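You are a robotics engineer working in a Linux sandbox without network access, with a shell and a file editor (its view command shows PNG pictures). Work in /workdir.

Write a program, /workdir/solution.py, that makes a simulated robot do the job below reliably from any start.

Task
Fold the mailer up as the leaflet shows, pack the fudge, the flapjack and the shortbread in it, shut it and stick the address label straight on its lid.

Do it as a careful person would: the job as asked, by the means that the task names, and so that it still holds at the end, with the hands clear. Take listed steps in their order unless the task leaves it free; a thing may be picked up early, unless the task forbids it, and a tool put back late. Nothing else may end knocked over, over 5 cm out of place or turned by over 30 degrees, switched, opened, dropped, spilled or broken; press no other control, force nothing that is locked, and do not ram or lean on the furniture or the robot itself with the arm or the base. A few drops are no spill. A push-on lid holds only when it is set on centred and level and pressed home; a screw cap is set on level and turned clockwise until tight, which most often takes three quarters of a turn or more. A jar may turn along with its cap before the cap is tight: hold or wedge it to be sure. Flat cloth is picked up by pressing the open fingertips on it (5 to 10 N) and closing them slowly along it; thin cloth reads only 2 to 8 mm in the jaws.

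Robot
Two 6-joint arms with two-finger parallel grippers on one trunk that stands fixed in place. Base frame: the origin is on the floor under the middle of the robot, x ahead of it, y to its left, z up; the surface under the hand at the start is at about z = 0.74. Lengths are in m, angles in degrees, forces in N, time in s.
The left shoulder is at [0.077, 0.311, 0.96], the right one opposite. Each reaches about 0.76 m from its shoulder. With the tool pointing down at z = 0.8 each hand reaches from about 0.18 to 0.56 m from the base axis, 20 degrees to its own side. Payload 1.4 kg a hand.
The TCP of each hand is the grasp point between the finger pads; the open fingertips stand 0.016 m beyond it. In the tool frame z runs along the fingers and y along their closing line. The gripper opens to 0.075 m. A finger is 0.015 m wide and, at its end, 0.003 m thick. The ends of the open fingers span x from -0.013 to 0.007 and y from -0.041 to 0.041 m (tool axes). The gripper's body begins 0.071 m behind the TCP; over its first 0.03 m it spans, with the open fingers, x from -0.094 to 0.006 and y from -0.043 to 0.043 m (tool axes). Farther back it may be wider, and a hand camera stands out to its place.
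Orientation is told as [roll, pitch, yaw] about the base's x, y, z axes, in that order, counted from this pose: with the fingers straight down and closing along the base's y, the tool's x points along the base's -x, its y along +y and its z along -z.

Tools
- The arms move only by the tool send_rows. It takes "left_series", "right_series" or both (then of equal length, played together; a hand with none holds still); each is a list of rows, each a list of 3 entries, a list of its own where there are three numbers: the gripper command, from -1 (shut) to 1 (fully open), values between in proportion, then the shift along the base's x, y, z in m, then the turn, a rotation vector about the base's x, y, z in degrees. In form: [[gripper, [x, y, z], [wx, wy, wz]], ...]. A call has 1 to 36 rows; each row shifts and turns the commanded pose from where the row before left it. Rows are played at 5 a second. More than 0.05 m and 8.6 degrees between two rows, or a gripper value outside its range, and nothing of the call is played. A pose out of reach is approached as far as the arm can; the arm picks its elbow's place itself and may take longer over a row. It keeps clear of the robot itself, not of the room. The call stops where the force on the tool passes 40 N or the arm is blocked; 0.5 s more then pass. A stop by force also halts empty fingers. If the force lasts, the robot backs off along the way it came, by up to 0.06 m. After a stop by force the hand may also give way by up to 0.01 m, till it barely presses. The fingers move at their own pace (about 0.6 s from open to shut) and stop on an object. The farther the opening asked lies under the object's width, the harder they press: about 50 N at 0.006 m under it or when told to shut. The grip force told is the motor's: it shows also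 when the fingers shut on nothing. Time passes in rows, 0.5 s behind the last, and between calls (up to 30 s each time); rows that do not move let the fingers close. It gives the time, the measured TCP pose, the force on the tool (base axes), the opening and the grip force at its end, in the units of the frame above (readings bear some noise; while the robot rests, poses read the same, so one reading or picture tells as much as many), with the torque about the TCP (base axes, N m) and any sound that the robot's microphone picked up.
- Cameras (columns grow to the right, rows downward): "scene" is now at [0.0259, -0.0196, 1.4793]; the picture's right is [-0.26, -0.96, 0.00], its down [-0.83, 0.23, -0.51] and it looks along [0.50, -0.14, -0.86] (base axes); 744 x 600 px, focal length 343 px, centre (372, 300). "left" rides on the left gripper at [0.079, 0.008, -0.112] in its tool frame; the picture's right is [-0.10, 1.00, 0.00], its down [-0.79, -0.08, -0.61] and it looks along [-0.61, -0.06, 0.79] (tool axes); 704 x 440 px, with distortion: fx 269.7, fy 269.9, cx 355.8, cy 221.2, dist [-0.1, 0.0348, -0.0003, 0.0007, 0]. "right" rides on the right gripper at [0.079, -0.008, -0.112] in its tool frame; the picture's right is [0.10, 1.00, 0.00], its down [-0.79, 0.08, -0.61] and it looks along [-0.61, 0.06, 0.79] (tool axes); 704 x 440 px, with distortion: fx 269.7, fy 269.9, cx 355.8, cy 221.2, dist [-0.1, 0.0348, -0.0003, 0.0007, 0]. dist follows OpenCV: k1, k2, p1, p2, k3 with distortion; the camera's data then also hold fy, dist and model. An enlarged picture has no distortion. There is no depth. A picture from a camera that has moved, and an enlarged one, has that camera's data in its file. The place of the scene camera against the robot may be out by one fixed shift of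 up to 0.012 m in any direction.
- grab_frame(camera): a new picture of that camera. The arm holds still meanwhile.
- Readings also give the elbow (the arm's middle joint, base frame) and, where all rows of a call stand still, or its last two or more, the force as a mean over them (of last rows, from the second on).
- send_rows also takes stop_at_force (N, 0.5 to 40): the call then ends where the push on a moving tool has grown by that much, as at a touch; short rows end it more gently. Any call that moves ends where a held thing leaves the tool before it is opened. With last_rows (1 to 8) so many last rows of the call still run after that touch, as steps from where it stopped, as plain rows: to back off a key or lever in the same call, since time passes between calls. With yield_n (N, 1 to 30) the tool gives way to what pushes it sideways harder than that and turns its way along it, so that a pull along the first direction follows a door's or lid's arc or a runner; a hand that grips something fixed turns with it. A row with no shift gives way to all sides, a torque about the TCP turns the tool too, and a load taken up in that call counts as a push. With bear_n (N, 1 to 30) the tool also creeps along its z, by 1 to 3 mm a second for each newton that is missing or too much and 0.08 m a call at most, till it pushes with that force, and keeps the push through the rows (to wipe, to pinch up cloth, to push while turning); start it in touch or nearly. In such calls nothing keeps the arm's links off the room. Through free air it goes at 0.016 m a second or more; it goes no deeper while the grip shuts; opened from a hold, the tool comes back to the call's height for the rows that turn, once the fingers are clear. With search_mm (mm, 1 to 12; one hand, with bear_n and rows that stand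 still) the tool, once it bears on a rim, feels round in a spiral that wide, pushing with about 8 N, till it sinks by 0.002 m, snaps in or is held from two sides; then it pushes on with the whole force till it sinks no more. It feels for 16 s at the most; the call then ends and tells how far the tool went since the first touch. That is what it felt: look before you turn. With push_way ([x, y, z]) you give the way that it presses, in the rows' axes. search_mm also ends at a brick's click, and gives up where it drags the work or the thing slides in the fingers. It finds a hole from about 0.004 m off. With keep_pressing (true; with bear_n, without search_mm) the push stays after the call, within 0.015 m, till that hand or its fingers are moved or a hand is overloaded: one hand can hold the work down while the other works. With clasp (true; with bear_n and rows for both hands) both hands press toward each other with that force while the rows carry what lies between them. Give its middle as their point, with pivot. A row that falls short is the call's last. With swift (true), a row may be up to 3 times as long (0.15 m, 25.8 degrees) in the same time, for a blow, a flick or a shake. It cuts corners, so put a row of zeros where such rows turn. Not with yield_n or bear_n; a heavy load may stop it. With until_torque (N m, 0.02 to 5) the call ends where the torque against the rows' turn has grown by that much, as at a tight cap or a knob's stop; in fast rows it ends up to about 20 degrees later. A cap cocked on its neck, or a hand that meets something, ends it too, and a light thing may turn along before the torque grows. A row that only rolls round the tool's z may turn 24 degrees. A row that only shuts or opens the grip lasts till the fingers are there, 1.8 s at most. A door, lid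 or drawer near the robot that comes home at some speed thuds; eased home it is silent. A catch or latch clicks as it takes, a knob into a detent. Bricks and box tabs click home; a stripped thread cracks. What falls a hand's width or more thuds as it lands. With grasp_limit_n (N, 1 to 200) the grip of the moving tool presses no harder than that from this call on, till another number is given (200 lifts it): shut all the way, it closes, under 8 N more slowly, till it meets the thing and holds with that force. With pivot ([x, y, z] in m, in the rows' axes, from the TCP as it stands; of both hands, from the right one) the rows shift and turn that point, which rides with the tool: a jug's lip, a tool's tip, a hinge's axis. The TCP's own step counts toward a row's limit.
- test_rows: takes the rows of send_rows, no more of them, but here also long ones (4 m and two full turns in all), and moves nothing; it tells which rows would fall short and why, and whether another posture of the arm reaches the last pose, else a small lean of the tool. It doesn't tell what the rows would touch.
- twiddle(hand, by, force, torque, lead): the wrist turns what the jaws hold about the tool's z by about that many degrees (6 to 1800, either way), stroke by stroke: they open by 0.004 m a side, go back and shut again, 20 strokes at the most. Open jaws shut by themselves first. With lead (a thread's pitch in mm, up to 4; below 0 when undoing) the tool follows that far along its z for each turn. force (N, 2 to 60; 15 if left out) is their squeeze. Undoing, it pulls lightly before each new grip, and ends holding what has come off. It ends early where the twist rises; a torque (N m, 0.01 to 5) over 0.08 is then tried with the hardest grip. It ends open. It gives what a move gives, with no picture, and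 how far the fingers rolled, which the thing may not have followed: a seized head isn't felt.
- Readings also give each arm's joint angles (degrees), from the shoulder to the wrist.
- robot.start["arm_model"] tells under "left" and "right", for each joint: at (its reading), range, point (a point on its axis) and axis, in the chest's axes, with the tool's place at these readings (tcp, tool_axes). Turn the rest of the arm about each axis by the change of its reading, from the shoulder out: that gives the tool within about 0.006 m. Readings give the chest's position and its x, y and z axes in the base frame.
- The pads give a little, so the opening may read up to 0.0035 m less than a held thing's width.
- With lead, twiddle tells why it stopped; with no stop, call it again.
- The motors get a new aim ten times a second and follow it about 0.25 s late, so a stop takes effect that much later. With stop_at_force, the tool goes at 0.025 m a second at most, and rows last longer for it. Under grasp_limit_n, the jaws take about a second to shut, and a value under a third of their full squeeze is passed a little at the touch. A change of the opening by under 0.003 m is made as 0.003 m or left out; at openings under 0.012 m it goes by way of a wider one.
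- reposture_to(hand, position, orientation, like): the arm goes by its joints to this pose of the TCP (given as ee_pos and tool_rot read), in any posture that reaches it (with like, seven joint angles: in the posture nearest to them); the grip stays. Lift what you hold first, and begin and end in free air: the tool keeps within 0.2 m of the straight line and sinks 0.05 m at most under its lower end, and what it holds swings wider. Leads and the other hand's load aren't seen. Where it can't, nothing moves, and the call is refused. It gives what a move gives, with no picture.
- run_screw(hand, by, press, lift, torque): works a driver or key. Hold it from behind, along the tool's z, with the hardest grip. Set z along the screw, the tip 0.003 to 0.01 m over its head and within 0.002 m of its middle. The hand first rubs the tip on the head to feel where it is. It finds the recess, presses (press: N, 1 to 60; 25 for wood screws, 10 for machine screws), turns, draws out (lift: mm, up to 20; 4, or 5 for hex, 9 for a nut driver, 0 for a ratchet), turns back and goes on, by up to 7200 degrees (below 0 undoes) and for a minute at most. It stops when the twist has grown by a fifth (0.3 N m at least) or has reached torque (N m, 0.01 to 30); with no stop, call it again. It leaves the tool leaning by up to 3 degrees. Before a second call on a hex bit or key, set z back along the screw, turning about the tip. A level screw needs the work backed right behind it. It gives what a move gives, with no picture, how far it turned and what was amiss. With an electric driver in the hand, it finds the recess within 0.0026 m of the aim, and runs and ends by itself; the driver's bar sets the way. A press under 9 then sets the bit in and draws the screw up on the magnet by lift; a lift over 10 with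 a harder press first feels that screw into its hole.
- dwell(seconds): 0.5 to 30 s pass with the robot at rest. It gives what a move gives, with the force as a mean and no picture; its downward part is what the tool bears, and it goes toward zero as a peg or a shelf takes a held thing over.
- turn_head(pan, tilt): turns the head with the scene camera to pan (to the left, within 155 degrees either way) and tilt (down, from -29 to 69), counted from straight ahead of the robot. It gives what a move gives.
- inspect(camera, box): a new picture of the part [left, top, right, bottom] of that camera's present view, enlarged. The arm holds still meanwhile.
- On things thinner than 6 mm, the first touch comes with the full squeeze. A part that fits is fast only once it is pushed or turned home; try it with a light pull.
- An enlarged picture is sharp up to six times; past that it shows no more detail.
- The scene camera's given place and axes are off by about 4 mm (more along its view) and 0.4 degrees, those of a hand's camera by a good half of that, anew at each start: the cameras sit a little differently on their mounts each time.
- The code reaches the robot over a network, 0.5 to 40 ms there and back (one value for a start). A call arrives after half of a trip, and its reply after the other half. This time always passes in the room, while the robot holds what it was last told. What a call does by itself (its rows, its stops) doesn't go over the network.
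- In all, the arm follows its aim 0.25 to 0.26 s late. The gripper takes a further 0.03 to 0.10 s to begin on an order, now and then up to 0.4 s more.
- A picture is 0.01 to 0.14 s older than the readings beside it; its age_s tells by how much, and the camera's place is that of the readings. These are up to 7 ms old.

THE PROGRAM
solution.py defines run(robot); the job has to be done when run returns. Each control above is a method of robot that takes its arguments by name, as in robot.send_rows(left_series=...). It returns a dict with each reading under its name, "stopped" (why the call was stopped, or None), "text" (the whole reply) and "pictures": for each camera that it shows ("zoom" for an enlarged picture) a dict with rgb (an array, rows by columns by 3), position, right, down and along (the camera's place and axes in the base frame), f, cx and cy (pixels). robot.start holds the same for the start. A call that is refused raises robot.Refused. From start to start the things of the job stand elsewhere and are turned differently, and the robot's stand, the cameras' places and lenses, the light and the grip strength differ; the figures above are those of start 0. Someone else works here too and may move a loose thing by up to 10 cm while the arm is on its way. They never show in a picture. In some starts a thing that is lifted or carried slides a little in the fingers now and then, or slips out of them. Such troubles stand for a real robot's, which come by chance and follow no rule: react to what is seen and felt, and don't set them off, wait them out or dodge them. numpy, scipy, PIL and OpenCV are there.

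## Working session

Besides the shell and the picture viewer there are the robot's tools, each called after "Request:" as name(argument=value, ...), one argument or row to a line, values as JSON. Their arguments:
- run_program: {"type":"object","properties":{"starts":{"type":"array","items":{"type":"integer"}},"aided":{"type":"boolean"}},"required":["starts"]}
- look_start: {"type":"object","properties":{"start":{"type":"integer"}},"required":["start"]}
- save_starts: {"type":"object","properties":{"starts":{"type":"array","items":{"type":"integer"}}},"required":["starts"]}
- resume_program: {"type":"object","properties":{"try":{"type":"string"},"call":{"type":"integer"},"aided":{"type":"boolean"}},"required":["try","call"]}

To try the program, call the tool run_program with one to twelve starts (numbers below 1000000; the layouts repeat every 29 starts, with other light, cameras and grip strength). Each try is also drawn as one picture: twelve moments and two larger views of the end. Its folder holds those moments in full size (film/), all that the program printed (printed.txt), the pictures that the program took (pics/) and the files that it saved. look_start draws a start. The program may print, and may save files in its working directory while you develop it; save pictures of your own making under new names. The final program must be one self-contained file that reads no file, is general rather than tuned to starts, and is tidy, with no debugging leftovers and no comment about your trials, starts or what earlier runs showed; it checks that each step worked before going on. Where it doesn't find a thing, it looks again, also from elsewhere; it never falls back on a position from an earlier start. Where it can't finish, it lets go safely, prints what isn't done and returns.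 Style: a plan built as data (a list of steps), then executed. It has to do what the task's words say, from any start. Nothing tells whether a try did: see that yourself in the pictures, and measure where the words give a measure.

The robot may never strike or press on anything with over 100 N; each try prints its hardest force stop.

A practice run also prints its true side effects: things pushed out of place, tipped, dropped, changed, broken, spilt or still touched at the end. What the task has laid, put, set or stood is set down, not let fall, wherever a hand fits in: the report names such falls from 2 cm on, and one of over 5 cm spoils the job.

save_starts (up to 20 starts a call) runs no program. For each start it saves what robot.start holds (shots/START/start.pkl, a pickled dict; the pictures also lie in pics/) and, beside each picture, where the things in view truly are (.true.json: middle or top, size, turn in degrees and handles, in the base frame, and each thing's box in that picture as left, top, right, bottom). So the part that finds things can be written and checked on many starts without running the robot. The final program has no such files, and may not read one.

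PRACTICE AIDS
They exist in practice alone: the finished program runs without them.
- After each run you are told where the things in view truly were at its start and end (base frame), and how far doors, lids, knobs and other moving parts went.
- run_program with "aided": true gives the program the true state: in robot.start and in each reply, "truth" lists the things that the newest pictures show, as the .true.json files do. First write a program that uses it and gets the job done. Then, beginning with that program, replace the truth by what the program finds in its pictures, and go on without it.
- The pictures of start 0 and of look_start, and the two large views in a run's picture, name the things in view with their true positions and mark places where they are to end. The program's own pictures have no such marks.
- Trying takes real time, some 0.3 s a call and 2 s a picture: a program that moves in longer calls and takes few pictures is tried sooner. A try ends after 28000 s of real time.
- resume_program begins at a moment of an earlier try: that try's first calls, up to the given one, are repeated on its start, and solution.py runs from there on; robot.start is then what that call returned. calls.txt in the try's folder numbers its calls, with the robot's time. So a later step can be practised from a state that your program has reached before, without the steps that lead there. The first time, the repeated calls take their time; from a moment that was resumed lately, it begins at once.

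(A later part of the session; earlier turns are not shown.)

```bash
cd /workdir; cat src/b_vis.py
```

```text
# ---------------------------------------------------------------- the mailer's shape
CARD = 3.0
TABLE = 740.0
FRONT, BACK = -61.3, 61.3


def mirrored(half):
    return half + [(-x, y) for x, y in reversed(half)]


def blank_panels():
    """name: (parent, hinge point, direction from the hinge outward, outline), all as the blank lies flat."""
    notch = [(10 * cos(a), -130 + 10 * sin(a)) for a in (0, 30, 60, 80)]
    corner = [(62.3 + 20 * cos(a), 292 + 20 * sin(a)) for a in (0, 30, 60, 90)]
    panels = {
        'base': (None, (0, 0), (0, 1), mirrored([(98.3, -61.3), (98.3, 61.3)])),
        'front': ('base', (0, -61.3), (0, -1), mirrored([(95, -61.3), (95, -130)] + notch)),
        'back': ('base', (0, 61.3), (0, 1), mirrored([(95, 61.3), (95, 131)])),
        'lid': ('back', (0, 131), (0, 1), mirrored([(86.8, 131), (86.8, 249.4)])),
        'flap': ('lid', (0, 249.4), (0, 1), mirrored([(82.3, 249.4)] + corner)),
    }
    ear = [(95, 128.5), (130.6, 124.5), (152.9, 112), (152.9, 67), (149.4, 63.5), (95, 63.5)]
    wing = [(86.8, 242.5), (146.8, 221), (146.8, 183.5), (134, 165), (121.6, 149.3), (106.7, 138), (94.3, 134), (86.8, 134)]
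    for side, s in (('R', 1), ('L', -1)):
        for name, parent, x, outline in (
                ('fear', 'front', 95, [(u, -v) for u, v in ear]), ('bear', 'back', 95, ear), ('wing', 'lid', 86.8, wing),
                ('outer', 'base', 98.3, [(98.3, -62.5), (167.3, -62.5), (167.3, 62.5), (98.3, 62.5)]),
                ('top', 'outer' + side, 167.3, [(167.3, -61), (174.2, -61), (174.2, 61), (167.3, 61)]),
                ('inner', 'top' + side, 174.2, [(174.2, -58.8), (241.5, -55.8), (241.5, 55.8), (174.2, 58.8)])):
            panels[name + side] = (parent, (s * x, 0), (s, 0), [(s * u, v) for u, v in outline])
    return panels


PANELS = blank_panels()
NAMES = list(PANELS)
FLAT = dict.fromkeys(NAMES[1:] + ['z', 'roll', 'pitch'], 0.)
SLOTS = [[(sx * x, sy * y) for x, y in ((89.4, 19.6), (94.3, 19.6), (94.3, 44.9), (89.4, 44.9))] for sx in (1, -1) for sy in (1, -1)]


def panel_masks():
    masks = np.zeros((len(NAMES), 700, 700), np.uint8)
    for mask, name in zip(masks, NAMES):
        cv2.fillPoly(mask, [np.int32((np.array(PANELS[name][3]) + 350) * 16)], 1, shift=4)
    return masks


MASKS = panel_masks()


def edge_samples(step=7.0):
    """Points on the cut edges and creases: panel, place on the flat blank, outward normal, and the crease's child panel (-1: cut)."""
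    rows = []
    for k, name in enumerate(NAMES):
        for hole, outline in enumerate([PANELS[name][3]] + (SLOTS if name == 'base' else [])):
            outline = np.array(outline, float)
            sense = np.sign(cv2.contourArea(np.float32(outline), True)) * (-1 if hole else 1)
            for a, b in zip(outline, np.roll(outline, -1, 0)):
                length = np.linalg.norm(b - a)
                normal = sense * V(b[1] - a[1], a[0] - b[0]) / length
                count = max(1, round(length / step))
                for u in (np.arange(count) + .5) / count:
                    p = a + u * (b - a)
                    x, y = np.int32(np.round(p + normal * 1.5 + 350))
                    joined = [j for j in np.flatnonzero(MASKS[:, y, x]) if j != k and not hole
                              and (PANELS[NAMES[j]][0] == name or PANELS[name][0] == NAMES[j])]
                    rows.append((k, *p, *normal, max(joined[0], k) if joined else -1))
    rows = np.array(rows)
    zero = np.zeros((len(rows), 1))
    return rows[:, 0].astype(int), np.c_[rows[:, 1:3], zero], np.c_[rows[:, 3:5], zero], rows[:, 5].astype(int)


EDGE_PANEL, EDGE_POINT, EDGE_NORMAL, EDGE_CREASE = edge_samples()


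def place_panels(box):
    """Rotation and shift of every panel in the base frame. A box is its place, its roll, its pitch on the front crease and its crease angles."""
    turn, pitch = spin(Z, box['yaw']) @ spin(Y, box['roll']), spin(X, box['pitch'])
    Rs, ts = [turn @ pitch], [V(box['x'], box['y'], TABLE + box['z']) + turn @ (Z * CARD / 2 + (Y - pitch @ Y) * FRONT)]
    for name in NAMES[1:]:
        parent, (hx, hy), (ox, oy), _ = PANELS[name]
        j, hinge, fold = NAMES.index(parent), V(hx, hy, 0), spin((oy, -ox, 0), box[name])
        Rs.append(Rs[j] @ fold)
        ts.append(ts[j] + Rs[j] @ (hinge - fold @ hinge))
    return np.array(Rs), np.array(ts)


def first_hit(Rs, ts, eye, rays):
    """Distance along each ray to the nearest panel, and that panel."""
    e = np.einsum('kji,kj->ki', Rs, eye - ts)[:, None]
    d = np.einsum('kji,nj->kni', Rs, rays)
    far = -e[..., 2] / np.where(abs(d[..., 2]) < 1e-6, 1e-6, d[..., 2])
    xy = np.clip(np.round(e[..., :2] + far[..., None] * d[..., :2] + 350), 0, 699).astype(int)
    far[(far < 0) | (MASKS[np.arange(len(Rs))[:, None], xy[..., 1], xy[..., 0]] == 0)] = np.inf
    return far.min(0), far.argmin(0)


# ---------------------------------------------------------------- pictures
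class View:
    """A picture with its camera; lengths in mm."""

    def __init__(self, pic):
        self.eye = np.array(pic['position']) * 1e3
        u, _, w = np.linalg.svd(np.array([pic['right'], pic['down'], pic['along']], float))
        self.R = u @ w
        self.f = V(pic['f'], pic.get('fy') or pic['f'])
        self.centre = V(pic['cx'], pic['cy']) - .5
        self.dist = pic['dist'] if pic.get('dist') is not None else [0] * 5
        self.rgb = np.asarray(pic['rgb'])
        c = np.log(cv2.GaussianBlur(np.float32(self.rgb), (0, 0), .7) + 6)
        self.light, self.warm = c @ np.float32([.35, .5, .15]), c[..., 0] - c[..., 2]

    def project(self, points, shift=np.zeros(6)):
        d = (points - self.eye - shift[:3]) @ (self.R @ Rw(shift[3:]).T).T
        z = np.maximum(d[..., 2], 1)
        x, y = np.clip(d[..., 0] / z, -5, 5), np.clip(d[..., 1] / z, -5, 5)
        k1, k2, p1, p2, k3 = self.dist
        r2 = x * x + y * y
        s = 1 + r2 * (k1 + r2 * (k2 + r2 * k3))
        return np.stack([x * s + 2 * p1 * x * y + p2 * (r2 + 2 * x * x), y * s + p1 * (r2 + 2 * y * y) + 2 * p2 * x * y], -1) * self.f + self.centre

    def move(self, shift):
        self.eye, self.R = self.eye + shift[:3], self.R @ Rw(shift[3:]).T

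    def inside(self, uv, margin=4):
        return (uv > margin).all(-1) & (uv < V(*self.rgb.shape[1::-1]) - margin - 1).all(-1)

    def sample(self, image, uv):
        uv = np.float32(uv).reshape(len(uv), -1, 2)
        return cv2.remap(image, uv[..., 0], uv[..., 1], cv2.INTER_LINEAR, borderMode=cv2.BORDER_REPLICATE)


def visible_edges(view, box):
    """The edge samples that the view can see: index, place on the panel, and what sort of mark each makes."""
    Rs, ts = place_panels(box)
    R, t = Rs[EDGE_PANEL], ts[EDGE_PANEL]
    p = np.einsum('nij,nj->ni', R, EDGE_POINT) + t
    out = np.einsum('nij,nj->ni', R, EDGE_NORMAL)
    ray = p - view.eye
    far = np.linalg.norm(ray, axis=1)
    ray /= far[:, None]
    across = np.cross(np.cross(R[:, :, 2], out), ray)
    across *= (np.sign((across * out).sum(1)) / np.linalg.norm(across, axis=1).clip(1e-6))[:, None]
    bend = np.array([0] + [abs(box[n]) for n in NAMES[1:]] + [999])[EDGE_CREASE]
    front = np.sign(-(ray * R[:, :, 2]).sum(1))
    lift = np.where(bend == 999, np.sign((across * R[:, :, 2]).sum(1)), front) * CARD / 2
    inner_far, inner = first_hit(Rs, ts, view.eye, ray - across * (2 / far)[:, None])
    outer_far, _ = first_hit(Rs, ts, view.eye, ray + across * (4 / far)[:, None])
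    good = (inner == EDGE_PANEL) & np.isfinite(inner_far) & (abs((ray * R[:, :, 2]).sum(1)) > .12) & view.inside(view.project(p))
    good &= (bend > 12) | (EDGE_CREASE == EDGE_PANEL)
    kind = np.where(bend <= 12, 2, np.isfinite(outer_far) * 1)
    return np.flatnonzero(good), (EDGE_POINT + lift[:, None] * Z)[good], across[good], kind[good]


def edge_evidence(view, uv, normal, kind, reach):
    """How much each place along each sample's normal looks like that sample's edge."""
    steps = np.arange(-reach - 8, reach + 9)
    along = np.c_[-normal[:, 1], normal[:, 0]]
    grid = uv[:, None, None] + steps[:, None] * normal[:, None, None] + V(-3, -1.5, 0, 1.5, 3)[:, None, None] * along[:, None, None]
    light, warm = (view.sample(image, grid).reshape(grid.shape[:3]).mean(1) for image in (view.light, view.warm))

    def mean(profile, a, b):
        return sum(profile[:, 8 + k:len(steps) - 8 + k] for k in range(a, b + 1)) / (b - a + 1)

    def soft(x):
        return x * x / (1 + x * x)

    sharp = abs(mean(light, 1, 2) - mean(light, -2, -1) - .3 * (mean(light, 4, 5) - mean(light, -5, -4)))
    tint = mean(warm, 1, 4) - mean(warm, -4, -1)
    groove = np.minimum(mean(light, 5, 7), mean(light, -7, -5)) - mean(light, -1, 1)
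    card = mean(warm, -6, -3)
    usual = np.median(card[:, reach][card[:, reach] > .25]) if (card[:, reach] > .25).any() else .5
    clear = (np.minimum(card, mean(warm, 5, 8)) > usual - .3) & (card < usual + .25)
    score = np.choose(kind[:, None], [.75 * soft(np.maximum(tint, 0) / .09) + .35 * soft(sharp / .08), .8 * soft(sharp / .07), .5 * soft(np.maximum(groove, 0) / .035)])
    raw = np.choose(kind[:, None], [np.maximum(tint, 0) / .09 + .5 * sharp / .08, sharp / .07, groove])
    peak = np.ones_like(score, bool)
    peak[:, 1:-1] = (raw[:, 1:-1] >= raw[:, :-2]) & (raw[:, 1:-1] >= raw[:, 2:])
    peak[:, [0, -1]] = False
    a, b, c = np.roll(raw, 1, 1), raw, np.roll(raw, -1, 1)
    place = steps[8:-8] + np.clip(.5 * (a - c) / np.minimum(a - 2 * b + c, -1e-9), -.5, .5)
    return score * clear * peak, place, clear[:, reach]


CAMERA = ('ex', 'ey', 'ez', 'wx', 'wy', 'wz')


def fit(view, box, slack, widths=(10, 6, 3, 1.5, 1.2)):
    """Pulls the model onto the picture's edges. slack: how far each free number may be off. Gives the box, the camera's shift, the share of edges found and each number's doubt."""
    keys, sigma = list(slack), V(*slack.values())
    x = np.zeros(len(keys))

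    def state(x):
        change = dict(zip(keys, x))
        return {k: v + change.get(k, 0) for k, v in box.items()}, V(*[change.get(k, 0) for k in CAMERA])

    def places(x, index, local):
        moved, shift = state(x)
        Rs, ts = place_panels(moved)
        return np.einsum('nij,nj->ni', Rs[EDGE_PANEL[index]], local) + ts[EDGE_PANEL[index]], shift

    for width in widths:
        moved, shift = state(x)
        seen = copy.copy(view)
        seen.move(shift)
        index, local, across, kind = visible_edges(seen, moved)
        if len(index) < 10:
            return moved, shift, 0., dict(slack)
        p, _ = places(x, index, local)
        uv = seen.project(p)
        tangent = seen.project(p + np.cross(across, p - seen.eye) / 300) - uv
        normal = np.c_[-tangent[:, 1], tangent[:, 0]] / np.linalg.norm(tangent, axis=1).clip(1e-9)[:, None]
        normal *= np.sign(((seen.project(p + across) - uv) * normal).sum(1))[:, None]
        score, place, clear = edge_evidence(view, uv, normal, kind, int(3 * width) + 2)
        J = np.array([((view.project(*places(x + e * .1, index, local)) - uv) * normal).sum(1) / .1 for e in np.eye(len(x))]).T
        dx = np.zeros(len(x))
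        for _ in range(8):
            w = score ** 2 * np.exp(-.5 * ((place - (J @ dx)[:, None]) / width) ** 2)
            total = w.sum(1)
            aim, trust = (w * place).sum(1) / (total + 1e-9), total / (total + .08)
            H = J.T @ (J * trust[:, None]) / (4 * width ** 2) + np.diag(sigma ** -2)
            dx = np.linalg.solve(H, J.T @ (trust * aim) / (4 * width ** 2) - x / sigma ** 2)
        x += dx
    return (*state(x), trust[clear].sum() / max(clear.sum(), 30), dict(zip(keys, np.sqrt(np.diag(np.linalg.inv(H))))))


def plan_view(view, image, height, step=4):
    """The picture as seen from straight above, at that height: the image, and the base-frame place of each cell."""
    places = np.stack(np.meshgrid(np.arange(60, 900, step), np.arange(-700, 700, step), [height], indexing='ij'), -1)[:, :, 0].astype(float)
    uv = view.project(places)
    return np.where(view.inside(uv, 0), view.sample(image, uv), 0), places


def search_blank(view):
    """The place and turn at which the flat blank best covers the card-coloured part of the table."""
    warm, places = plan_view(view, view.warm, TABLE + CARD)
    wood = np.percentile(warm[(warm > .35) & (abs(places[..., 1]) < 450)], 70)
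    card, table = (np.float32(np.exp(-((warm - level) / .12) ** 2)) for level in (wood - .27, wood))
    card, table = (cv2.copyMakeBorder(image, 90, 90, 90, 90, cv2.BORDER_CONSTANT) for image in (card, table))
    best = -np.inf, None
    for yaw in range(-141, -38, 3):
        shape = np.zeros((181, 181), np.float32)
        for *_, outline in PANELS.values():
            cv2.fillPoly(shape, [np.int32((np.array(outline) @ spin(Z, yaw)[:2, :2].T / 4 + 90)[:, ::-1] * 16)], 1, shift=4)
        rim = cv2.dilate(shape, np.ones((13, 13))) - shape
        score = cv2.matchTemplate(card - table, shape - 1.5 * rim, cv2.TM_CCORR)
        cell = np.unravel_index(score.argmax(), score.shape)
        if score[cell] > best[0]:
            best = score[cell], dict(x=places[cell][0], y=places[cell][1], yaw=float(yaw))
    return best[1]


# ---------------------------------------------------------------- the sweets and the label
SWEET = V(90, 48, 16)
BOARD = 8.0
LABEL = V(90, 60, 0)
FEEDER = V(118, 120, 75)
# For each carton, the mix of log red, green and blue that sets it off from wood, card and white, and by how much.
TINTS = {'fudge': (V(1, -2, 1), .23), 'flapjack': (V(-.7, 1.7, -1), .19), 'shortbread': (V(-1, .7, .3), .37)}
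Found = namedtuple('Found', 'middle way misfit')


class Plan:
    """Part of a picture as seen from straight above, at one height."""

    def __init__(self, view, centre, radius, height, step=1.5):
        steps = np.arange(-radius, radius, step)
        self.view, self.step = view, step
        self.places = np.stack(np.meshgrid(centre[0] + steps, centre[1] + steps, [height], indexing='ij'), -1)[:, :, 0]
        uv = view.project(self.places)
        self.seen = view.inside(uv, 1) & ((self.places - view.eye) @ view.R[2] > 20)
        self.logs = np.log(cv2.GaussianBlur(view.sample(np.float32(view.rgb), uv), (0, 0), 1) + 6)
        self.wood = self.seen & (self.logs @ V(1, 0, -1) > .3)

    def over_wood(self, mix):
        """By how much each cell exceeds the table's wood in that mix of log red, green and blue."""
        return (self.logs - (np.median(self.logs[self.wood], 0) if self.wood.any() else 0)) @ mix

    def blocks(self, mask, size):
        """The patches of the mask that are outlined like a block of that size with its top at this height; the best first."""
        mask = cv2.morphologyEx(cv2.morphologyEx(np.uint8(mask & self.seen), cv2.MORPH_OPEN, np.ones((2, 2))), cv2.MORPH_CLOSE, np.ones((5, 5)))
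        directions = np.array([(cos(a), sin(a)) for a in range(0, 360, 10)])
        A, yaws = np.c_[directions, np.ones(len(directions))], np.arange(0, 180, .5)
        reaches = np.array([abs(directions @ spin(Z, yaw)[:2, :2]) @ size[:2] / 2 for yaw in yaws]).T
        top, eye, found = self.places[0, 0, 2], self.view.eye, []
        for outline in cv2.findContours(mask, cv2.RETR_EXTERNAL, cv2.CHAIN_APPROX_NONE)[0]:
            if .55 < cv2.contourArea(cv2.convexHull(outline)) * self.step ** 2 / size[0] / size[1] < 2.5:
                points = self.places[outline[:, 0, 1], outline[:, 0, 0], :2]
                foot = (eye[:2] - points.mean(0)) * size[2] / (eye[2] - top + size[2])
                rest = ((points @ directions.T).max(0) - np.maximum(directions @ foot, 0))[:, None] - reaches
                x = np.linalg.lstsq(A, rest, rcond=None)[0]
                misfit = np.hypot(np.std(rest - A @ x, 0), (x[2] + 1) / 2)
                k = misfit.argmin()
                found.append(Found(V(x[0, k], x[1, k], top - size[2] / 2), V(cos(yaws[k]), sin(yaws[k]), 0), misfit[k]))
        return sorted((each for each in found if each.misfit < 3.5), key=lambda each: each.misfit)


def find_sweet(view, name, centre, radius, floor):
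    plan, (mix, contrast) = Plan(view, centre, radius, floor + SWEET[2]), TINTS[name]
    return next(iter(plan.blocks((plan.over_wood(mix) > contrast) & (plan.logs.max(-1) > np.log(50)), SWEET)), None)


def find_label(view, centre, radius, height):
    """The white label, with its way pointing from the robot. Its print is filled in, and the feeder's thin bright bar is left out."""
    plan = Plan(view, centre, radius, height)
    white = cv2.morphologyEx(np.uint8((plan.over_wood(V(-.5, 0, 1.5)) > .55) & (plan.over_wood(V(1, 0, 0)) > -.3)), cv2.MORPH_CLOSE, np.ones((5, 5)))
    cv2.fillPoly(white, cv2.findContours(white, cv2.RETR_EXTERNAL, cv2.CHAIN_APPROX_NONE)[0], 1)
    for found in plan.blocks(cv2.morphologyEx(white, cv2.MORPH_OPEN, cv2.getStructuringElement(cv2.MORPH_ELLIPSE, (9, 9))) > 0, LABEL):
        return found._replace(way=found.way * np.sign(found.way[0]))
```

```bash
cd /workdir; cat src/dev.py; cat mk; cat sm; cat lk; cat mall; cat /tmp/p1.py; nproc; free -g
```

```text
import json, pickle, base64, traceback, time
np.set_printoptions(precision=1, suppress=True, linewidth=220)
LOG = open('log.txt', 'a')
def log(*a): print(*a, file=LOG, flush=True)
TN={'front':'front wall','back':'back wall','lid':'lid','flap':'tuck flap'}
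for S_,s_ in(('R','right'),('L','left')):
    for a_,b_ in(('fear','front ear'),('bear','back ear'),('wing','lid wing'),('outer','outer wall'),('top','wall top'),('inner','inner wall')): TN[a_+S_]=s_+' '+b_
TR={'mailer '+v:k for k,v in TN.items()}
class Spy:
    def __init__(s, robot, n=0): s.r, s.n, s.start, s.Refused, s.T, s.last, s.said = robot, n, robot.start, robot.Refused, {}, None, ''
    def __getattr__(s, name):
        def call(**k):
            r = s.last = getattr(s.r, name)(**k); s.n += 1
            s.seen = r.get('truth') or []
            for x in s.seen: s.T[x['name']] = x
            if 'clock' in r: s.clock = r['clock']
            if 'click' in r.get('text','') or 'thud' in r.get('text',''): log(s.n,'  SOUND',[l for l in r['text'].split('\n') if 'click' in l or 'thud' in l],[k for k in r if 'ound' in k or 'hear' in k])
            if r.get('stopped'): log(s.n, '  STOP', r['stopped'][:70])
            return r
        return call
    def truth(s):
        o = []
        for x in s.seen:
            if x['name'] == 'mailer': o.append('M(%d %d %d|%g t%g)' % (*(np.array(x['centre']) * 1e3 - [0, 0, 741]).round(), x['yaw'], x['tilt']))
            elif x['name'] in TINTS and 'mailer' in s.T:
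                m = s.T['mailer']; v = (np.array(x['centre']) - m['centre']) * 1e3 @ spin(Z, m['yaw'])
                if norm(v) < 150: o.append('%s(%.0f %.0f %.0f|%.0f t%g)' % (x['name'][:3], *v, (x['yaw'] - m['yaw']) % 180 - 90, x.get('tilt', 0)))
            elif x['name'] == 'address label': o.append('LAB(%d %d %d|%g t%g)' % (*(np.array(x['centre']) * 1e3).round(), x['yaw'], x['tilt']) + str(x.get('foot_top_z')))
            elif 'now' in x and abs(x['now']) > 1.5: o.append('%s=%.0f' % (TR.get(x['name'], x['name']), x['now']))
        d = {x['name']: x for x in s.seen}
        if 'mailer back wall' not in d and 'mailer lid' in d and 'mailer' in d and abs(d['mailer lid']['now']) < 8:
            m = d['mailer']; v = (np.array(d['mailer lid']['centre']) - m['centre']) * 1e3
            o.append('back~%.0f' % atan(v[2], v @ spin(Z, m['yaw']) @ Y - BACK))
        return ' '.join(o)
def brief(b): return '(%.1f %.1f|%.1f) ' % (b['x'], b['y'], b['yaw']) + ' '.join('%s=%.0f' % (k, b[k]) for k in FLAT if abs(b[k]) > 1.5)
_fit = fit
def fit(view, box, slack, *a, **k):
    r = _fit(view, box, slack, *a, **k)
    if 'ex' not in slack and slack.get('yaw') != 8 and not QUIET: log('   fit', brief(r[0]), 'q%.2f' % r[2], ' '.join('%s~%.1f' % kv for kv in r[3].items() if kv[1] > 1.5))
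    return r
class Dev(Job):
    quiet = False
    def move(s, paths, *a, **k):
        import sys
        f = sys._getframe(1); s.robot.r.tag = tag = '%s:%d' % (f.f_code.co_name, f.f_lineno)
        try: return Job.move(s, paths, *a, **k)
        finally:
            r = s.robot.last; M = s.frame.R if s.box else np.eye(3)
            extra = [l[:160] for l in r['text'].split('\n') if l and not l.startswith(('left_', 'right_', 'chest', 'head', 'stopped', 'clock', 'left joints', 'right joints'))]
            o = []
            for h in paths:
                a = s.arm[h]; m = -a.miss()
                o.append(f"{h[0]} {m[:3] @ M}{m[3:] @ M} F{(a.force @ M).round().astype(int)} w{a.width:.1f}/{r[h + '_grasp_force']:.0f}")
                if LAG: o.append('lag%s' % np.round(arm_shape(h, *a.told)[0] - arm_shape(h, *a.read)[0], 2).tolist() + str(arm_shape(h, *a.read)[0].round().astype(int)))
            if tag.split(':')[0] not in ('park', 'calibrate') or extra or LAG: log(s.robot.n, '%.0fs' % r['clock'], tag, *o, *extra, s.robot.truth())
            if f.f_code.co_name in PEEK and s.box:
                cam = PEEK[f.f_code.co_name]
                if cam == 'scene': Job.zoom(s, s.frame.origin + s.frame.R @ V(0, 20, 40), 200)
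                else: s.robot.grab_frame(camera=cam if cam in SIDE else list(paths)[0])
    def zoom(s, *a):
        v = Job.zoom(s, *a); log(s.robot.n, '  zoom', s.robot.truth()); return v
    def wait(s, t): Job.wait(s, t); log(s.robot.n, 'wait', t, s.robot.truth())
    def calibrate(s):
        Job.calibrate(s)
        log('cal', *[(a.offsets, a.mount) for a in s.arm.values()], s.scene_shift, brief(s.box))
    def save(s, name):
        d = {k: v for k, v in s.__dict__.items() if k not in ('robot', 'arm', 'overview')}
        d['arm'] = {h: dict(a.__dict__, aim=tuple(a.aim)) for h, a in s.arm.items()}
        d['grips'] = {h: (p, tuple(a)) for h, (p, a) in s.grips.items()}
        d['blocks'] = [tuple(b) for b in s.blocks]
        d['overview'] = {k: v for k, v in s.overview.items() if k != 'rgb'}
        pickle.dump((s.robot.n, d), open('state_%s.pkl' % name, 'wb')); log('== saved', name, 'at call', s.robot.n, '%.0fs' % s.robot.clock, s.robot.truth())
    def load(s, blob):
        s.robot.n, d = pickle.loads(base64.b64decode(blob))
        for h, a in d.pop('arm').items(): s.arm[h].__dict__.update(a, aim=Aim(*a['aim']))
        s.rolled = [h for h in SIDE if d['box']['outer' + 'LR'[SIDE[h] > 0]] > 80]
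        s.__dict__.update(d); s.blocks = [Block(*b) for b in s.blocks]; s.box = dict(FLAT, **s.box); s.grips = {h: (p, Aim(*a)) for h, (p, a) in s.grips.items()}; s.overview['rgb'] = np.zeros((600, 744, 3), np.uint8)
LAG = QUIET = False
PEEK = {}
LAST = 99
for _n in ('find_sweet', 'find_label'):
    def _w(f, n):
        def g(*a):
            r = f(*a); log('   ', n, a[1] if n == 'find_sweet' else '', r and (r.middle, round(float(atan(r.way[1], r.way[0]))), round(float(r.misfit), 1))); return r
        return g
    globals()[_n] = _w(globals()[_n], _n)
def steps(g, first):
    for k, (what, step, *details) in enumerate(PLAN):
        if not first <= k <= LAST: continue
        def spied(job, *d):
            try: step(job, *d)
            except Exception as e: log('!! step', k, what, [(f.name, f.lineno) for f in traceback.extract_tb(e.__traceback__)][1:], repr(e)[:200]); raise
        if not attempt(g, what, spied, *details): return log('GAVE UP at', k)
        g.save('%02d' % k)
def run(robot):
    g = DEV(Spy(robot))
    try:
        if STATE: g.load(STATE)
        main(g)
    except Exception:
        import sys; e = sys.exc_info(); log('EXC', [(f.name, f.lineno) for f in traceback.extract_tb(e[2])], repr(e[1])); print(repr(e[1]))
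def main(g): steps(g, FIRST)
DEV = Dev
#!/usr/bin/env python3
"""mk [RUN STATE]: builds the development solution.py, optionally from a saved state"""
import os,sys,glob,base64,pickle
st=None
if len(sys.argv)>2:
    d=glob.glob(f'/workdir/runs/{sys.argv[1]}*/state_{sys.argv[2]}.pkl')[0]; b=open(d,'rb').read(); st=base64.b64encode(b).decode(); print('resume',d.split('/')[3],pickle.loads(b)[0])
open('/workdir/solution.py','w').write(''.join(open('/workdir/'+f).read() for f in('src/a_arm.py','src/b_vis.py','src/c_rig.py','src/d_job.py','src/dev.py',os.environ.get('E','e.py')))+'\nSTATE=%r\nFIRST=%d\n'%(st,int(sys.argv[3]) if len(sys.argv)>3 else int(sys.argv[2])+1 if st and sys.argv[2].isdigit() else 0))
#!/usr/bin/env python3
"""sm [RUN..]: one line for each step of these runs (default: the newest)"""
import sys,glob,re,os
ds=sorted(glob.glob('/workdir/runs/*'))
ds=[d for d in ds if any(os.path.basename(d).startswith(a) for a in sys.argv[1:])] or ds[-1:]
for d in ds:
    print('#',os.path.basename(d))
    for l in open(d+'/log.txt'):
        if re.match(r'==|!!|GAVE|EXC',l) or 'STOP' in l or 'out of reach' in l or 'thud' in l:
            l=re.sub(r'(fear[LR]|bear[LR]|outer[LR]|top[LR]|inner[LR]|wing[LR]|front|back)=(8[6-9]|9[0-4]) ?','',l.strip()); l=re.sub(r'back~\d*|saved |at call |\[0\.8\d*, 0\.8\d*\]','',l)
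            k=re.match(r'== (\d+)',l)
            if k and int(k.group(1))<18: l=re.sub(r'LAB\([^)]*\) ?','',l)
            if k and int(k.group(1)) not in(13,14,18): l=re.sub(r'(fud|fla|sho)\([^)]*\) ?','',l) if int(k.group(1)) not in (10,11,12) else l
            print(' ',l[:230])
#!/bin/bash
# lk RUN regex-to-keep
W=${W:-230} /workdir/lf $1 | grep -E "$2"
#!/bin/bash
cd /workdir; OMP_NUM_THREADS=1 python3 mock.py 0 1 2 3 4 5 6 7 8 9 >/tmp/m1 2>&1 & OMP_NUM_THREADS=1 python3 mock.py 10 11 12 13 14 15 16 17 18 19 >/tmp/m2 2>&1; wait; cat /tmp/m1 /tmp/m2 | cut -c1-${1:-330}
import re
def sub(path, old, new, n=1):
    s=open(path).read(); assert s.count(old)>=1, old; assert n!=1 or s.count(old)==1, ('many',old); open(path,'w').write(s.replace(old,new))
A,C,D='src/a_arm.py','src/c_rig.py','src/d_job.py'
2
               total        used        free      shared  buff/cache   available
Mem:               3           0           3           0           0           3
Swap:              0           0           0
```

```bash
cd /workdir; cat lp lf; ls runs | tail -12; ./lp 075_start3 | tail -32 | cut -c1-200
```

```text
#!/bin/bash
d=$(ls -d /workdir/runs/$1* | tail -1)
sed -E 's/(fear|bear|outer|top|inner|wing)[LR]=-?[0-9]+ ?//g; s/(front|back|lid|flap)[=~]-?[0-9]+ ?//g; s/LAB\([^)]*\)\[[^]]*\] ?//; s/stops so far[^N]*N //; s/\[ +/[/g; s/  +/ /g; s/ t0\)/)/g; s/\]\[[^]]*\] F/] F/' $d/log.txt | grep -v -E 'settle|fit|zoom' | grep -E "${2:-.}" | cut -c1-${W:-170}
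#!/bin/bash
W=${W:-260} /workdir/lq $1 "$2" | sed -E 's/(fud|fla|sho)\([^)]*\) ?//g; s/(wing[LR]|front|back)[=~](8[6-9]|9[0-2]) ?//g; s/ w0.0\/(39|40)//g'
072_start2
072_start3
072_start4
073_start0
074_start4
075_start0
075_start1
075_start2
075_start3
076_start3
077_start3
078_start3
259 454s pick:1264 l [0. -1.6 -6.2] F[-2 -6 -4] w47.7/14 M(380 29 0|-89) fud(52 -3 10|-3) fla(-54 2 10|0) 
260 STOP stopped in row 17 (left hand): the held thing left the tool; the comma
260 459s pack:1276 l [-0.3 1. 1.8] F[1 0 -1] w25.2/0 M(380 29 0|-89) fud(52 -3 10|-3) fla(-54 2 10|0) sho(3 -8 10|-3) 
!! step 15 pack the shortbread [('pack', 1277), ('check_held', 1269)] Trouble('the shortbread is not in the jaws')
261 460s withdraw:710 l [-0.6 0.3 -0.3] F[2 1 1] w41.1/0 M(380 29 0|-89) fud(52 -3 10|-3) fla(-54 2 10|0) sho(3 -8 10|-3) 
262 462s withdraw:710 l [-2. -0.7 -4.3] F[-5 -1 -4] w41.1/0 M(380 29 0|-89) fud(52 -3 10|-3) fla(-54 2 10|0) sho(3 -8 10|-3) 
263 463s withdraw:710 l [-0.6 -0.1 -4.3] F[-1 1 -2] w41.1/0 M(380 29 0|-89) fud(52 -3 10|-3) fla(-54 2 10|0) sho(3 -8 10|-3) 
264 466s park:695 l [-1.1 0.5 -0.6] F[1 5 2] w0.0/30 M(380 29 0|-89) fud(52 -3 10|-3) fla(-54 2 10|0) sho(3 -8 10|-3) 
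265 466s park:695 r [-0.1 -0.9 -0.3] F[-1 -2 -4] w0.0/43 M(380 29 0|-89) fud(52 -3 10|-3) fla(-54 2 10|0) sho(3 -8 10|-3) 
268 476s stand_aside:699 l [-1.9 0.7 -0.8] F[7 -5 -4] w0.0/30 M(380 29 0|-89) fud(52 -3 10|-3) fla(-54 2 10|0) sho(3 -8 10|-3) 
 find_sweet shortbread None
270 478s search:780 l [-3.1 -3.2 -0.4] F[0 -2 0] w75.0/0 M(380 29 0|-89) fud(52 -3 10|-3) fla(-54 2 10|0) sho(3 -8 10|-3) 
 find_sweet shortbread None
272 480s search:780 l [-1.6 1.8 -0.1] F[0 3 0] w75.0/0 M(380 29 0|-89) fud(52 -3 10|-3) fla(-54 2 10|0) sho(3 -8 10|-3) 
 find_sweet shortbread None
274 482s search:780 l [-0.3 -0.2 0. ] F[-1 -3 -1] w75.0/0 M(380 29 0|-89) fud(52 -3 10|-3) fla(-54 2 10|0) sho(3 -8 10|-3) 
 find_sweet shortbread None
!! step 15 pack the shortbread [('pack', 1273), ('pick', 1236), ('locate_sweet', 858), ('search', 783)] Trouble('the shortbread is not to be seen')
276 485s park:695 l [-0.9 2.5 -0.6] F[2 7 2] w42.0/0 M(380 29 0|-89) fud(52 -3 10|-3) fla(-54 2 10|0) sho(3 -8 10|-3) 
277 485s park:695 r [0.3 0.3 0.3] F[0 3 1] w0.0/43 M(380 29 0|-89) fud(52 -3 10|-3) fla(-54 2 10|0) sho(3 -8 10|-3) 
280 495s stand_aside:699 l [-2.1 0.8 -0.8] F[2 -1 0] w0.0/0 M(380 29 0|-89) fud(52 -3 10|-3) fla(-54 2 10|0) sho(3 -8 10|-3) 
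 find_sweet shortbread None
282 497s search:780 l [-1.6 0.5 0.2] F[-3 -9 -4] w74.7/0 M(380 29 0|-89) fud(52 -3 10|-3) fla(-54 2 10|0) sho(3 -8 10|-3) 
 find_sweet shortbread None
284 499s search:780 l [-1.2 3.4 0.2] F[0 2 2] w74.7/0 M(380 29 0|-89) fud(52 -3 10|-3) fla(-54 2 10|0) sho(3 -8 10|-3) 
 find_sweet shortbread None
286 501s search:780 l [-1.2 -0.1 -0.1] F[-2 -3 -1] w74.7/0 M(380 29 0|-89) fud(52 -3 10|-3) fla(-54 2 10|0) sho(3 -8 10|-3) 
 find_sweet shortbread None
!! step 15 pack the shortbread [('pack', 1273), ('pick', 1236), ('locate_sweet', 858), ('search', 783)] Trouble('the shortbread is not to be seen')
288 504s park:695 l [0. 3.1 0.4] F[-1 6 3] w37.8/0 M(380 29 0|-89) fud(52 -3 10|-3) fla(-54 2 10|0) sho(3 -8 10|-3) 
289 505s park:695 r [-0.4 0.5 0.5] F[0 1 1] w0.0/43 M(380 29 0|-89) fud(52 -3 10|-3) fla(-54 2 10|0) sho(3 -8 10|-3) 
GAVE UP at 15
```

```bash
cd /workdir; for s in 0 1 2 3; do echo "# $s"; ./lk 075_start$s 'fit|tip_front:9[0-9]|==' | head -14 | cut -c1-210; done
```

```text
# 0
 fit (446.1 -96.6|-60.7) q0.70 x~1.6 y~1.9 ez~1.9
== saved 00 at call 29 26s M(452 -91 0|-61) 
 fit (455.4 -88.1|-59.6) q0.70 
 fit (455.6 -87.9|-59.6) q0.72 
 fit (451.6 -91.3|-59.4) q0.50 
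35 32s tip_front:917 l [2.1 0.5 4.2][0 -0.2 -0.2] F[1 1 2] w75.0/0 M(452 -91 0|-61) 
38 35s tip_front:919 l [0.9 -3.1 1.4][-1 -0.2 -0.1] F[-2 0 19] w74.8/0 M(452 -91 1|-61) 
39 37s tip_front:920 l [1.3 -5.5 1.6][-0.6 -0.2 -0.2] F[2 1 19] w62.6/10 M(451 -92 1|-60) 
40 40s tip_front:923 l [0.1 -5.7 1.9][0.7 0.3 -0.2] F[-2 -3 20] w61.5/12 M(451 -92 1|-60) front=13
41 43s tip_front:923 l [0 0.6 -1.5][0.8 0.3 0.1] F[-2 -1 17] w42.7/0 M(450 -92 1|-60) 
42 45s tip_front:929 l [-6.8 -0.6 -12.5][-0.4 1.8 0.2] F[0 1 -2] w74.6/0 M(450 -92 1|-60) 
 fit (449.0 -92.8|-59.1) q0.50 
44 46s tip_front:917 l [3.9 1.4 6 ][0.1 -0.8 -0.1] F[2 1 3] w74.6/0 M(450 -92 1|-60) 
48 50s tip_front:919 l [2.1 -3.1 1.4][-1 -0.4 0 ] F[2 1 20] w74.5/0 M(450 -92 1|-60) 
# 1
 fit (469.8 16.8|-123.6) q0.69 x~1.6 y~1.8 ez~1.9
== saved 00 at call 29 26s M(474 14 0|-123) 
 fit (468.2 19.3|-122.3) q0.69 
 fit (468.5 19.4|-122.3) q0.69 
 fit (467.7 22.3|-122.4) q0.53 
35 31s tip_front:917 r [-1.7 2.9 2.9][-0.3 0.2 0.1] F[2 -1 4] w75.0/0 M(474 14 0|-123) 
37 34s tip_front:919 r [0 -2.7 0.3][-0.7 0 -0.1] F[-4 3 19] w74.8/0 M(474 14 0|-123) 
38 36s tip_front:920 r [0.2 -3.9 0.4][-0.6 -0.1 0 ] F[0 -1 19] w64.3/12 M(472 15 1|-124) 
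39 39s tip_front:923 r [1.1 -4.3 0.3][1.1 -0.6 0.1] F[3 -3 17] w64.3/10 M(472 15 0|-124) front=13
40 42s tip_front:923 r [1.3 -3.6 0.6][0.7 -0.7 0.2] F[1 -3 18] w64.3/11 M(472 15 0|-124) front=19
41 44s tip_front:923 r [2.5 -2.8 2 ][1 -1.1 1.1] F[1 -4 17] w64.1/10 M(472 15 0|-124) front=50
42 47s tip_front:929 r [3 0.1 -6.9][-0.4 -0.8 -0.1] F[-2 1 -1] w75.0/0 M(472 15 1|-124) front=20
 fit (466.4 23.8|-122.6) front=21 q0.44 
44 48s tip_front:917 r [-1.5 2.2 3.2][-0.3 0 0.1] F[1 1 2] w75.0/0 M(472 15 1|-124) front=20
# 2
 fit (434.4 -147.5|-87.6) q0.70 y~2.1 ez~1.8
== saved 00 at call 29 26s M(441 -147 0|-88) 
 fit (451.5 -153.5|-89.0) q0.70 
 fit (451.6 -153.5|-89.1) q0.70 
 fit (453.1 -162.7|-88.4) q0.45 
35 32s tip_front:917 l [-3 -1.5 0.7][-0.5 0.2 -0.2] F[-4 -2 1] w75.0/0 M(441 -147 0|-88) 
38 36s tip_front:919 l [-0.7 3 3.3][0.4 -0.6 0.4] F[-5 -3 23] w74.8/0 M(442 -147 1|-88) 
39 37s tip_front:920 l [-0.7 2.1 3 ][0.2 -0.7 0.6] F[-8 -6 24] w68.9/13 M(441 -147 1|-88) 
40 41s tip_front:923 l [-0.3 2.6 2.4][0.8 0.2 0.7] F[-5 -5 22] w68.3/11 M(442 -147 0|-88) front=15
41 44s tip_front:923 l [1.7 8.3 -2.2][1.3 -0.5 1.1] F[-2 -2 17] w43.9/0 M(441 -147 1|-88) 
42 46s tip_front:929 l [1.4 -0.5 -6.1][-0.5 0 -0.1] F[0 0 -2] w74.8/0 M(441 -147 1|-88) 
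 fit (451.5 -158.5|-88.7) q0.31 
44 46s tip_front:917 l [1.7 0.5 4.6][-0.1 -0.3 0 ] F[-3 -4 2] w74.8/0 M(441 -147 1|-88)
48 51s tip_front:919 l [-0.4 0.7 3.3][0.4 -0.3 0.2] F[-5 -2 22] w74.5/0 M(441 -147 1|-88)
# 3
 fit (333.8 -22.6|-63.4) q0.69 x~2.0 y~2.4 ez~1.6
== saved 00 at call 29 26s M(343 -25 0|-63) 
 fit (339.0 -25.6|-64.1) q0.70 
 fit (339.0 -25.6|-64.1) q0.69 
 fit (341.8 -29.9|-63.6) q0.60 
35 31s tip_front:917 l [-0.1 -0.1 3.8][-0.1 -0.3 -0.1] F[-4 1 2] w75.0/0 M(343 -25 0|-63) 
39 36s tip_front:919 l [0.9 -2.2 1 ][-0.8 -0 0 ] F[0 2 18] w74.7/0 M(343 -25 1|-63) 
40 38s tip_front:920 l [0.6 -2.3 1.1][-0.7 -0 0.1] F[1 0 19] w66.9/10 M(342 -25 1|-63) 
41 41s tip_front:923 l [0.7 -2.1 0.9][1 0.2 0.1] F[-3 -2 18] w66.6/9 M(342 -25 0|-63) front=13
42 44s tip_front:923 l [0.6 -2.1 1.1][1 0 -0.1] F[-1 -2 19] w65.4/9 M(342 -25 0|-63) front=18
43 46s tip_front:923 l [0.1 -1.8 2.3][1.1 0.5 -0.5] F[-1 -3 18] w64.8/16 M(342 -25 0|-63) front=50
44 49s tip_front:929 l [-2.4 0.3 -7.1][0 0.9 0 ] F[-10 1 -1] w74.7/0 M(342 -25 1|-63) front=21
 fit (341.2 -31.3|-63.7) front=21 q0.50 
46 50s tip_front:917 l [3 1.6 7.3][-0 -0.4 0.1] F[-1 0 2] w74.7/0 M(342 -25 1|-63) front=21
```

```bash
cd /workdir; for s in 0 2; do echo "# $s"; ./lk 075_start$s '.' | sed -n '4,200p' | awk '/saved 02|GAVE/{print; exit} {print}' | grep -E 'fit|:923|:920|:929|==|!!|grip_front' | sed -E 's/\]\[[^]]*\]/]/' | cut -c1-150; done; ./lp 075_start3 | grep -E '^25[0-9] ' | cut -c1-100
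```

```text
# 0
== saved 00 at call 29 26s M(452 -91 0|-61) 
 fit (455.4 -88.1|-59.6) q0.70 
 fit (455.6 -87.9|-59.6) q0.72 
 fit (451.6 -91.3|-59.4) q0.50 
39 37s tip_front:920 l [1.3 -5.5 1.6] F[2 1 19] w62.6/10 M(451 -92 1|-60) 
40 40s tip_front:923 l [0.1 -5.7 1.9] F[-2 -3 20] w61.5/12 M(451 -92 1|-60) front=13
41 43s tip_front:923 l [0 0.6 -1.5] F[-2 -1 17] w42.7/0 M(450 -92 1|-60) 
42 45s tip_front:929 l [-6.8 -0.6 -12.5] F[0 1 -2] w74.6/0 M(450 -92 1|-60) 
 fit (449.0 -92.8|-59.1) q0.50 
49 52s tip_front:920 l [2 -3 1.2] F[0 0 20] w65.3/10 M(449 -93 1|-60) 
50 56s tip_front:923 l [1.2 -2.5 1.4] F[-3 -3 18] w65.3/9 M(449 -93 1|-60) front=13
51 58s tip_front:923 l [1 -2 1.4] F[-3 -3 18] w65.3/10 M(449 -93 0|-60) front=17
52 61s tip_front:923 l [-1.7 -0.5 1.5] F[-1 -2 18] w64.8/14 M(449 -93 0|-60) front=49
53 64s tip_front:929 l [-2.4 -1.6 -8.4] F[1 0 -2] w75.0/0 M(449 -92 1|-60) front=19
 fit (447.9 -92.7|-59.0) front=21 q0.46 
60 71s tip_front:920 l [2.4 -3.5 1.7] F[2 0 18] w62.9/13 M(446 -93 1|-60) front=18
61 74s tip_front:923 l [-1.4 -0.5 1.3] F[0 -1 18] w60.9/9 M(446 -93 0|-60) front=69
62 77s tip_front:929 l [-1.8 -0.5 -5.9] F[3 0 0] w74.8/0 M(446 -93 1|-60) front=32
 fit (445.8 -93.1|-58.5) front=34 q0.51 
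68 83s tip_front:920 l [1.4 -4.8 1.6] F[4 0 18] w56.8/6 M(442 -95 1|-59) front=31
70 87s tip_front:923 l [-1.6 1.4 -4 ] F[6 3 16] w43.3/0 M(442 -96 0|-59) front=96
71 90s tip_front:929 l [-5.4 1.5 -12.1] F[7 1 -1] w75.0/0 M(441 -95 1|-59) front=48
 fit (441.2 -95.8|-58.1) front=49 q0.52 
== saved 01 at call 73 91s M(441 -95 1|-59) front=48
75 98s grip_front:971 r [0.7 0.4 3.2] F[5 4 2] w69.5/0 M(441 -95 1|-59) front=48
76 102s grip_front:972 r [1.6 1.6 5.7] F[-1 -3 2] w2.0/49 M(440 -97 1|-60) 
77 103s grip_front:977 r [1 0.7 1 ] F[3 10 -3] w2.0/49 M(439 -96 1|-60) 
== saved 02 at call 78 106s M(371 -71 3|-91 t2) 
# 2
== saved 00 at call 29 26s M(441 -147 0|-88) 
 fit (451.5 -153.5|-89.0) q0.70 
 fit (451.6 -153.5|-89.1) q0.70 
 fit (453.1 -162.7|-88.4) q0.45 
39 37s tip_front:920 l [-0.7 2.1 3 ] F[-8 -6 24] w68.9/13 M(441 -147 1|-88) 
40 41s tip_front:923 l [-0.3 2.6 2.4] F[-5 -5 22] w68.3/11 M(442 -147 0|-88) front=15
41 44s tip_front:923 l [1.7 8.3 -2.2] F[-2 -2 17] w43.9/0 M(441 -147 1|-88) 
42 46s tip_front:929 l [1.4 -0.5 -6.1] F[0 0 -2] w74.8/0 M(441 -147 1|-88) 
 fit (451.5 -158.5|-88.7) q0.31 
49 53s tip_front:920 l [-0.9 0.9 3.3] F[-5 -4 23] w68.3/9 M(440 -147 1|-88)
50 56s tip_front:923 l [0.2 6.8 -0.8] F[-2 -2 17] w43.3/0 M(439 -147 1|-88)
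51 58s tip_front:929 l [0.4 4.5 -2.3] F[0 1 -2] w75.0/0 M(439 -147 1|-88)
 fit (449.4 -157.6|-88.5) q0.34 
56 64s tip_front:920 l [13 -2.7 3 ] F[-3 -7 18] w46.2/1 M(444 -146 1|-87)
57 67s tip_front:923 l [12.8 6.2 1.1] F[0 -4 16] w42.6/0 M(444 -146 1|-87)
58 70s tip_front:923 l [12.7 6 0.8] F[1 -2 17] w42.6/0 M(444 -146 1|-87)
59 72s tip_front:923 l [0.1 -13.9 -17.5] F[9 9 12] w44.1/0 M(444 -146 1|-87)
60 75s tip_front:929 l [-1.6 -2.8 -4.1] F[2 2 0] w74.8/0 M(443 -142 1|-87)
 fit (466.4 -155.7|-82.0) front=21 q0.27 
65 81s tip_front:920 l [14 -2 3.4] F[-2 -3 20] w48.3/2 M(446 -142 0|-87)
66 84s tip_front:923 l [2.9 -8.6 -16.9] F[10 10 11] w42.4/0 M(446 -142 1|-87)
67 87s tip_front:929 l [-2.3 1.2 -6.3] F[4 3 -1] w75.0/0 M(444 -136 1|-87)
 fit (469.9 -150.0|-81.5) front=34 q0.25 
72 92s tip_front:920 l [-2.4 -1.4 2.4] F[-9 -7 24] w62.6/13 M(443 -136 1|-87)
73 95s tip_front:923 l [-3.3 -2.1 -6.4] F[5 9 16] w62.4/13 M(449 -144 0|-88) front=48
74 98s tip_front:929 l [-1.9 -1 -6 ] F[0 0 -2] w75.0/0 M(445 -144 1|-88) front=18
 fit (454.2 -155.8|-89.2) front=20 q0.31 
== saved 01 at call 76 99s M(445 -144 1|-88) front=18
78 105s grip_front:971 r [1.3 1.2 2.8] F[1 0 2] w75.0/0 M(445 -144 1|-88) front=18
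79 108s grip_front:972 r [-1.4 -10.9 20 ] F[1 -7 14] w17.2/50 M(477 -141 1|-88) front=34
!! step 2 draw the mailer near [('draw_in', 954), ('grip_front', 976), ('check_card', 677)] Trouble('the front wall is not firmly in the jaws')
 fit (430.2 -148.4|-90.6) front=57 back=-13 q0.24 
 fit (487.7 -148.6|-89.8) front=16 q0.66 
 fit (487.7 -148.6|-89.8) front=16 q0.66 
 fit (487.7 -148.6|-89.8) front=16 q0.66 
 fit (487.7 -148.6|-89.8) front=16 q0.66 
90 133s grip_front:971 r [0.6 1.5 5.6] F[0 5 1] w74.8/0 M(477 -141 1|-89) front=15
91 136s grip_front:972 r [-0.6 0.9 3.8] F[0 -2 0] w0.0/34 M(478 -141 1|-89) front=15
!! step 2 draw the mailer near [('draw_in', 954), ('grip_front', 976), ('check_card', 677)] Trouble('the front wall is not firmly in the jaws')
 fit (471.7 -152.1|-91.7) front=39 q0.59 front~4.3
 fit (471.7 -152.1|-91.7) front=39 q0.59 front~4.3
 fit (471.7 -152.1|-91.7) front=39 q0.59 front~4.3
 fit (471.7 -152.1|-91.7) front=39 q0.59 front~4.3
 fit (471.7 -152.1|-91.7) front=39 q0.59 front~4.3
102 161s grip_front:971 r [1.7 1.5 5.1] F[2 1 3] w74.8/0 M(462 -145 1|-91) front=15
103 165s grip_front:972 r [0.8 0.9 3.8] F[0 -2 0] M(464 -145 1|-91) front=15
!! step 2 draw the mailer near [('draw_in', 954), ('grip_front', 976), ('check_card', 677)] Trouble('the front wall is not firmly in the jaws')
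 fit (456.7 -154.8|-93.7) front=34 q0.59 front~2.5
 fit (456.9 -154.7|-93.7) front=16 q0.67 
 fit (456.9 -154.7|-93.7) front=16 q0.67 
 fit (456.9 -154.7|-93.7) front=16 q0.67 
 fit (456.9 -154.7|-93.7) front=16 q0.67 
251 443s pick:1252 l [1.6 2.3 5.4] F[0 2 1] w72.0/0 M(380 29 0|-89) fud(52 -3 10|-3) fla(-54 2 10|0)
255 448s pick:1254 l [-0.7 1.4 13.6] F[0 -1 7] w72.0/0 M(380 29 0|-89) fud(52 -3 10|-3) fla(-54 2 10
256 449s pick:1259 l [-1.4 -3.7 -3.8] F[0 -6 1] w72.0/0 M(380 29 0|-89) fud(52 -3 10|-3) fla(-54 2 1
257 452s pick:1260 l [-1.4 -2.2 -3.4] F[-1 1 0] w47.7/14 M(380 29 0|-89) fud(52 -3 10|-3) fla(-54 2 
258 453s pick:1262 l [-0.8 -4.2 -5.9] F[0 1 -3] w47.7/14 M(380 29 0|-89) fud(52 -3 10|-3) fla(-54 2 
259 454s pick:1264 l [0. -1.6 -6.2] F[-2 -6 -4] w47.7/14 M(380 29 0|-89) fud(52 -3 10|-3) fla(-54 2 
```

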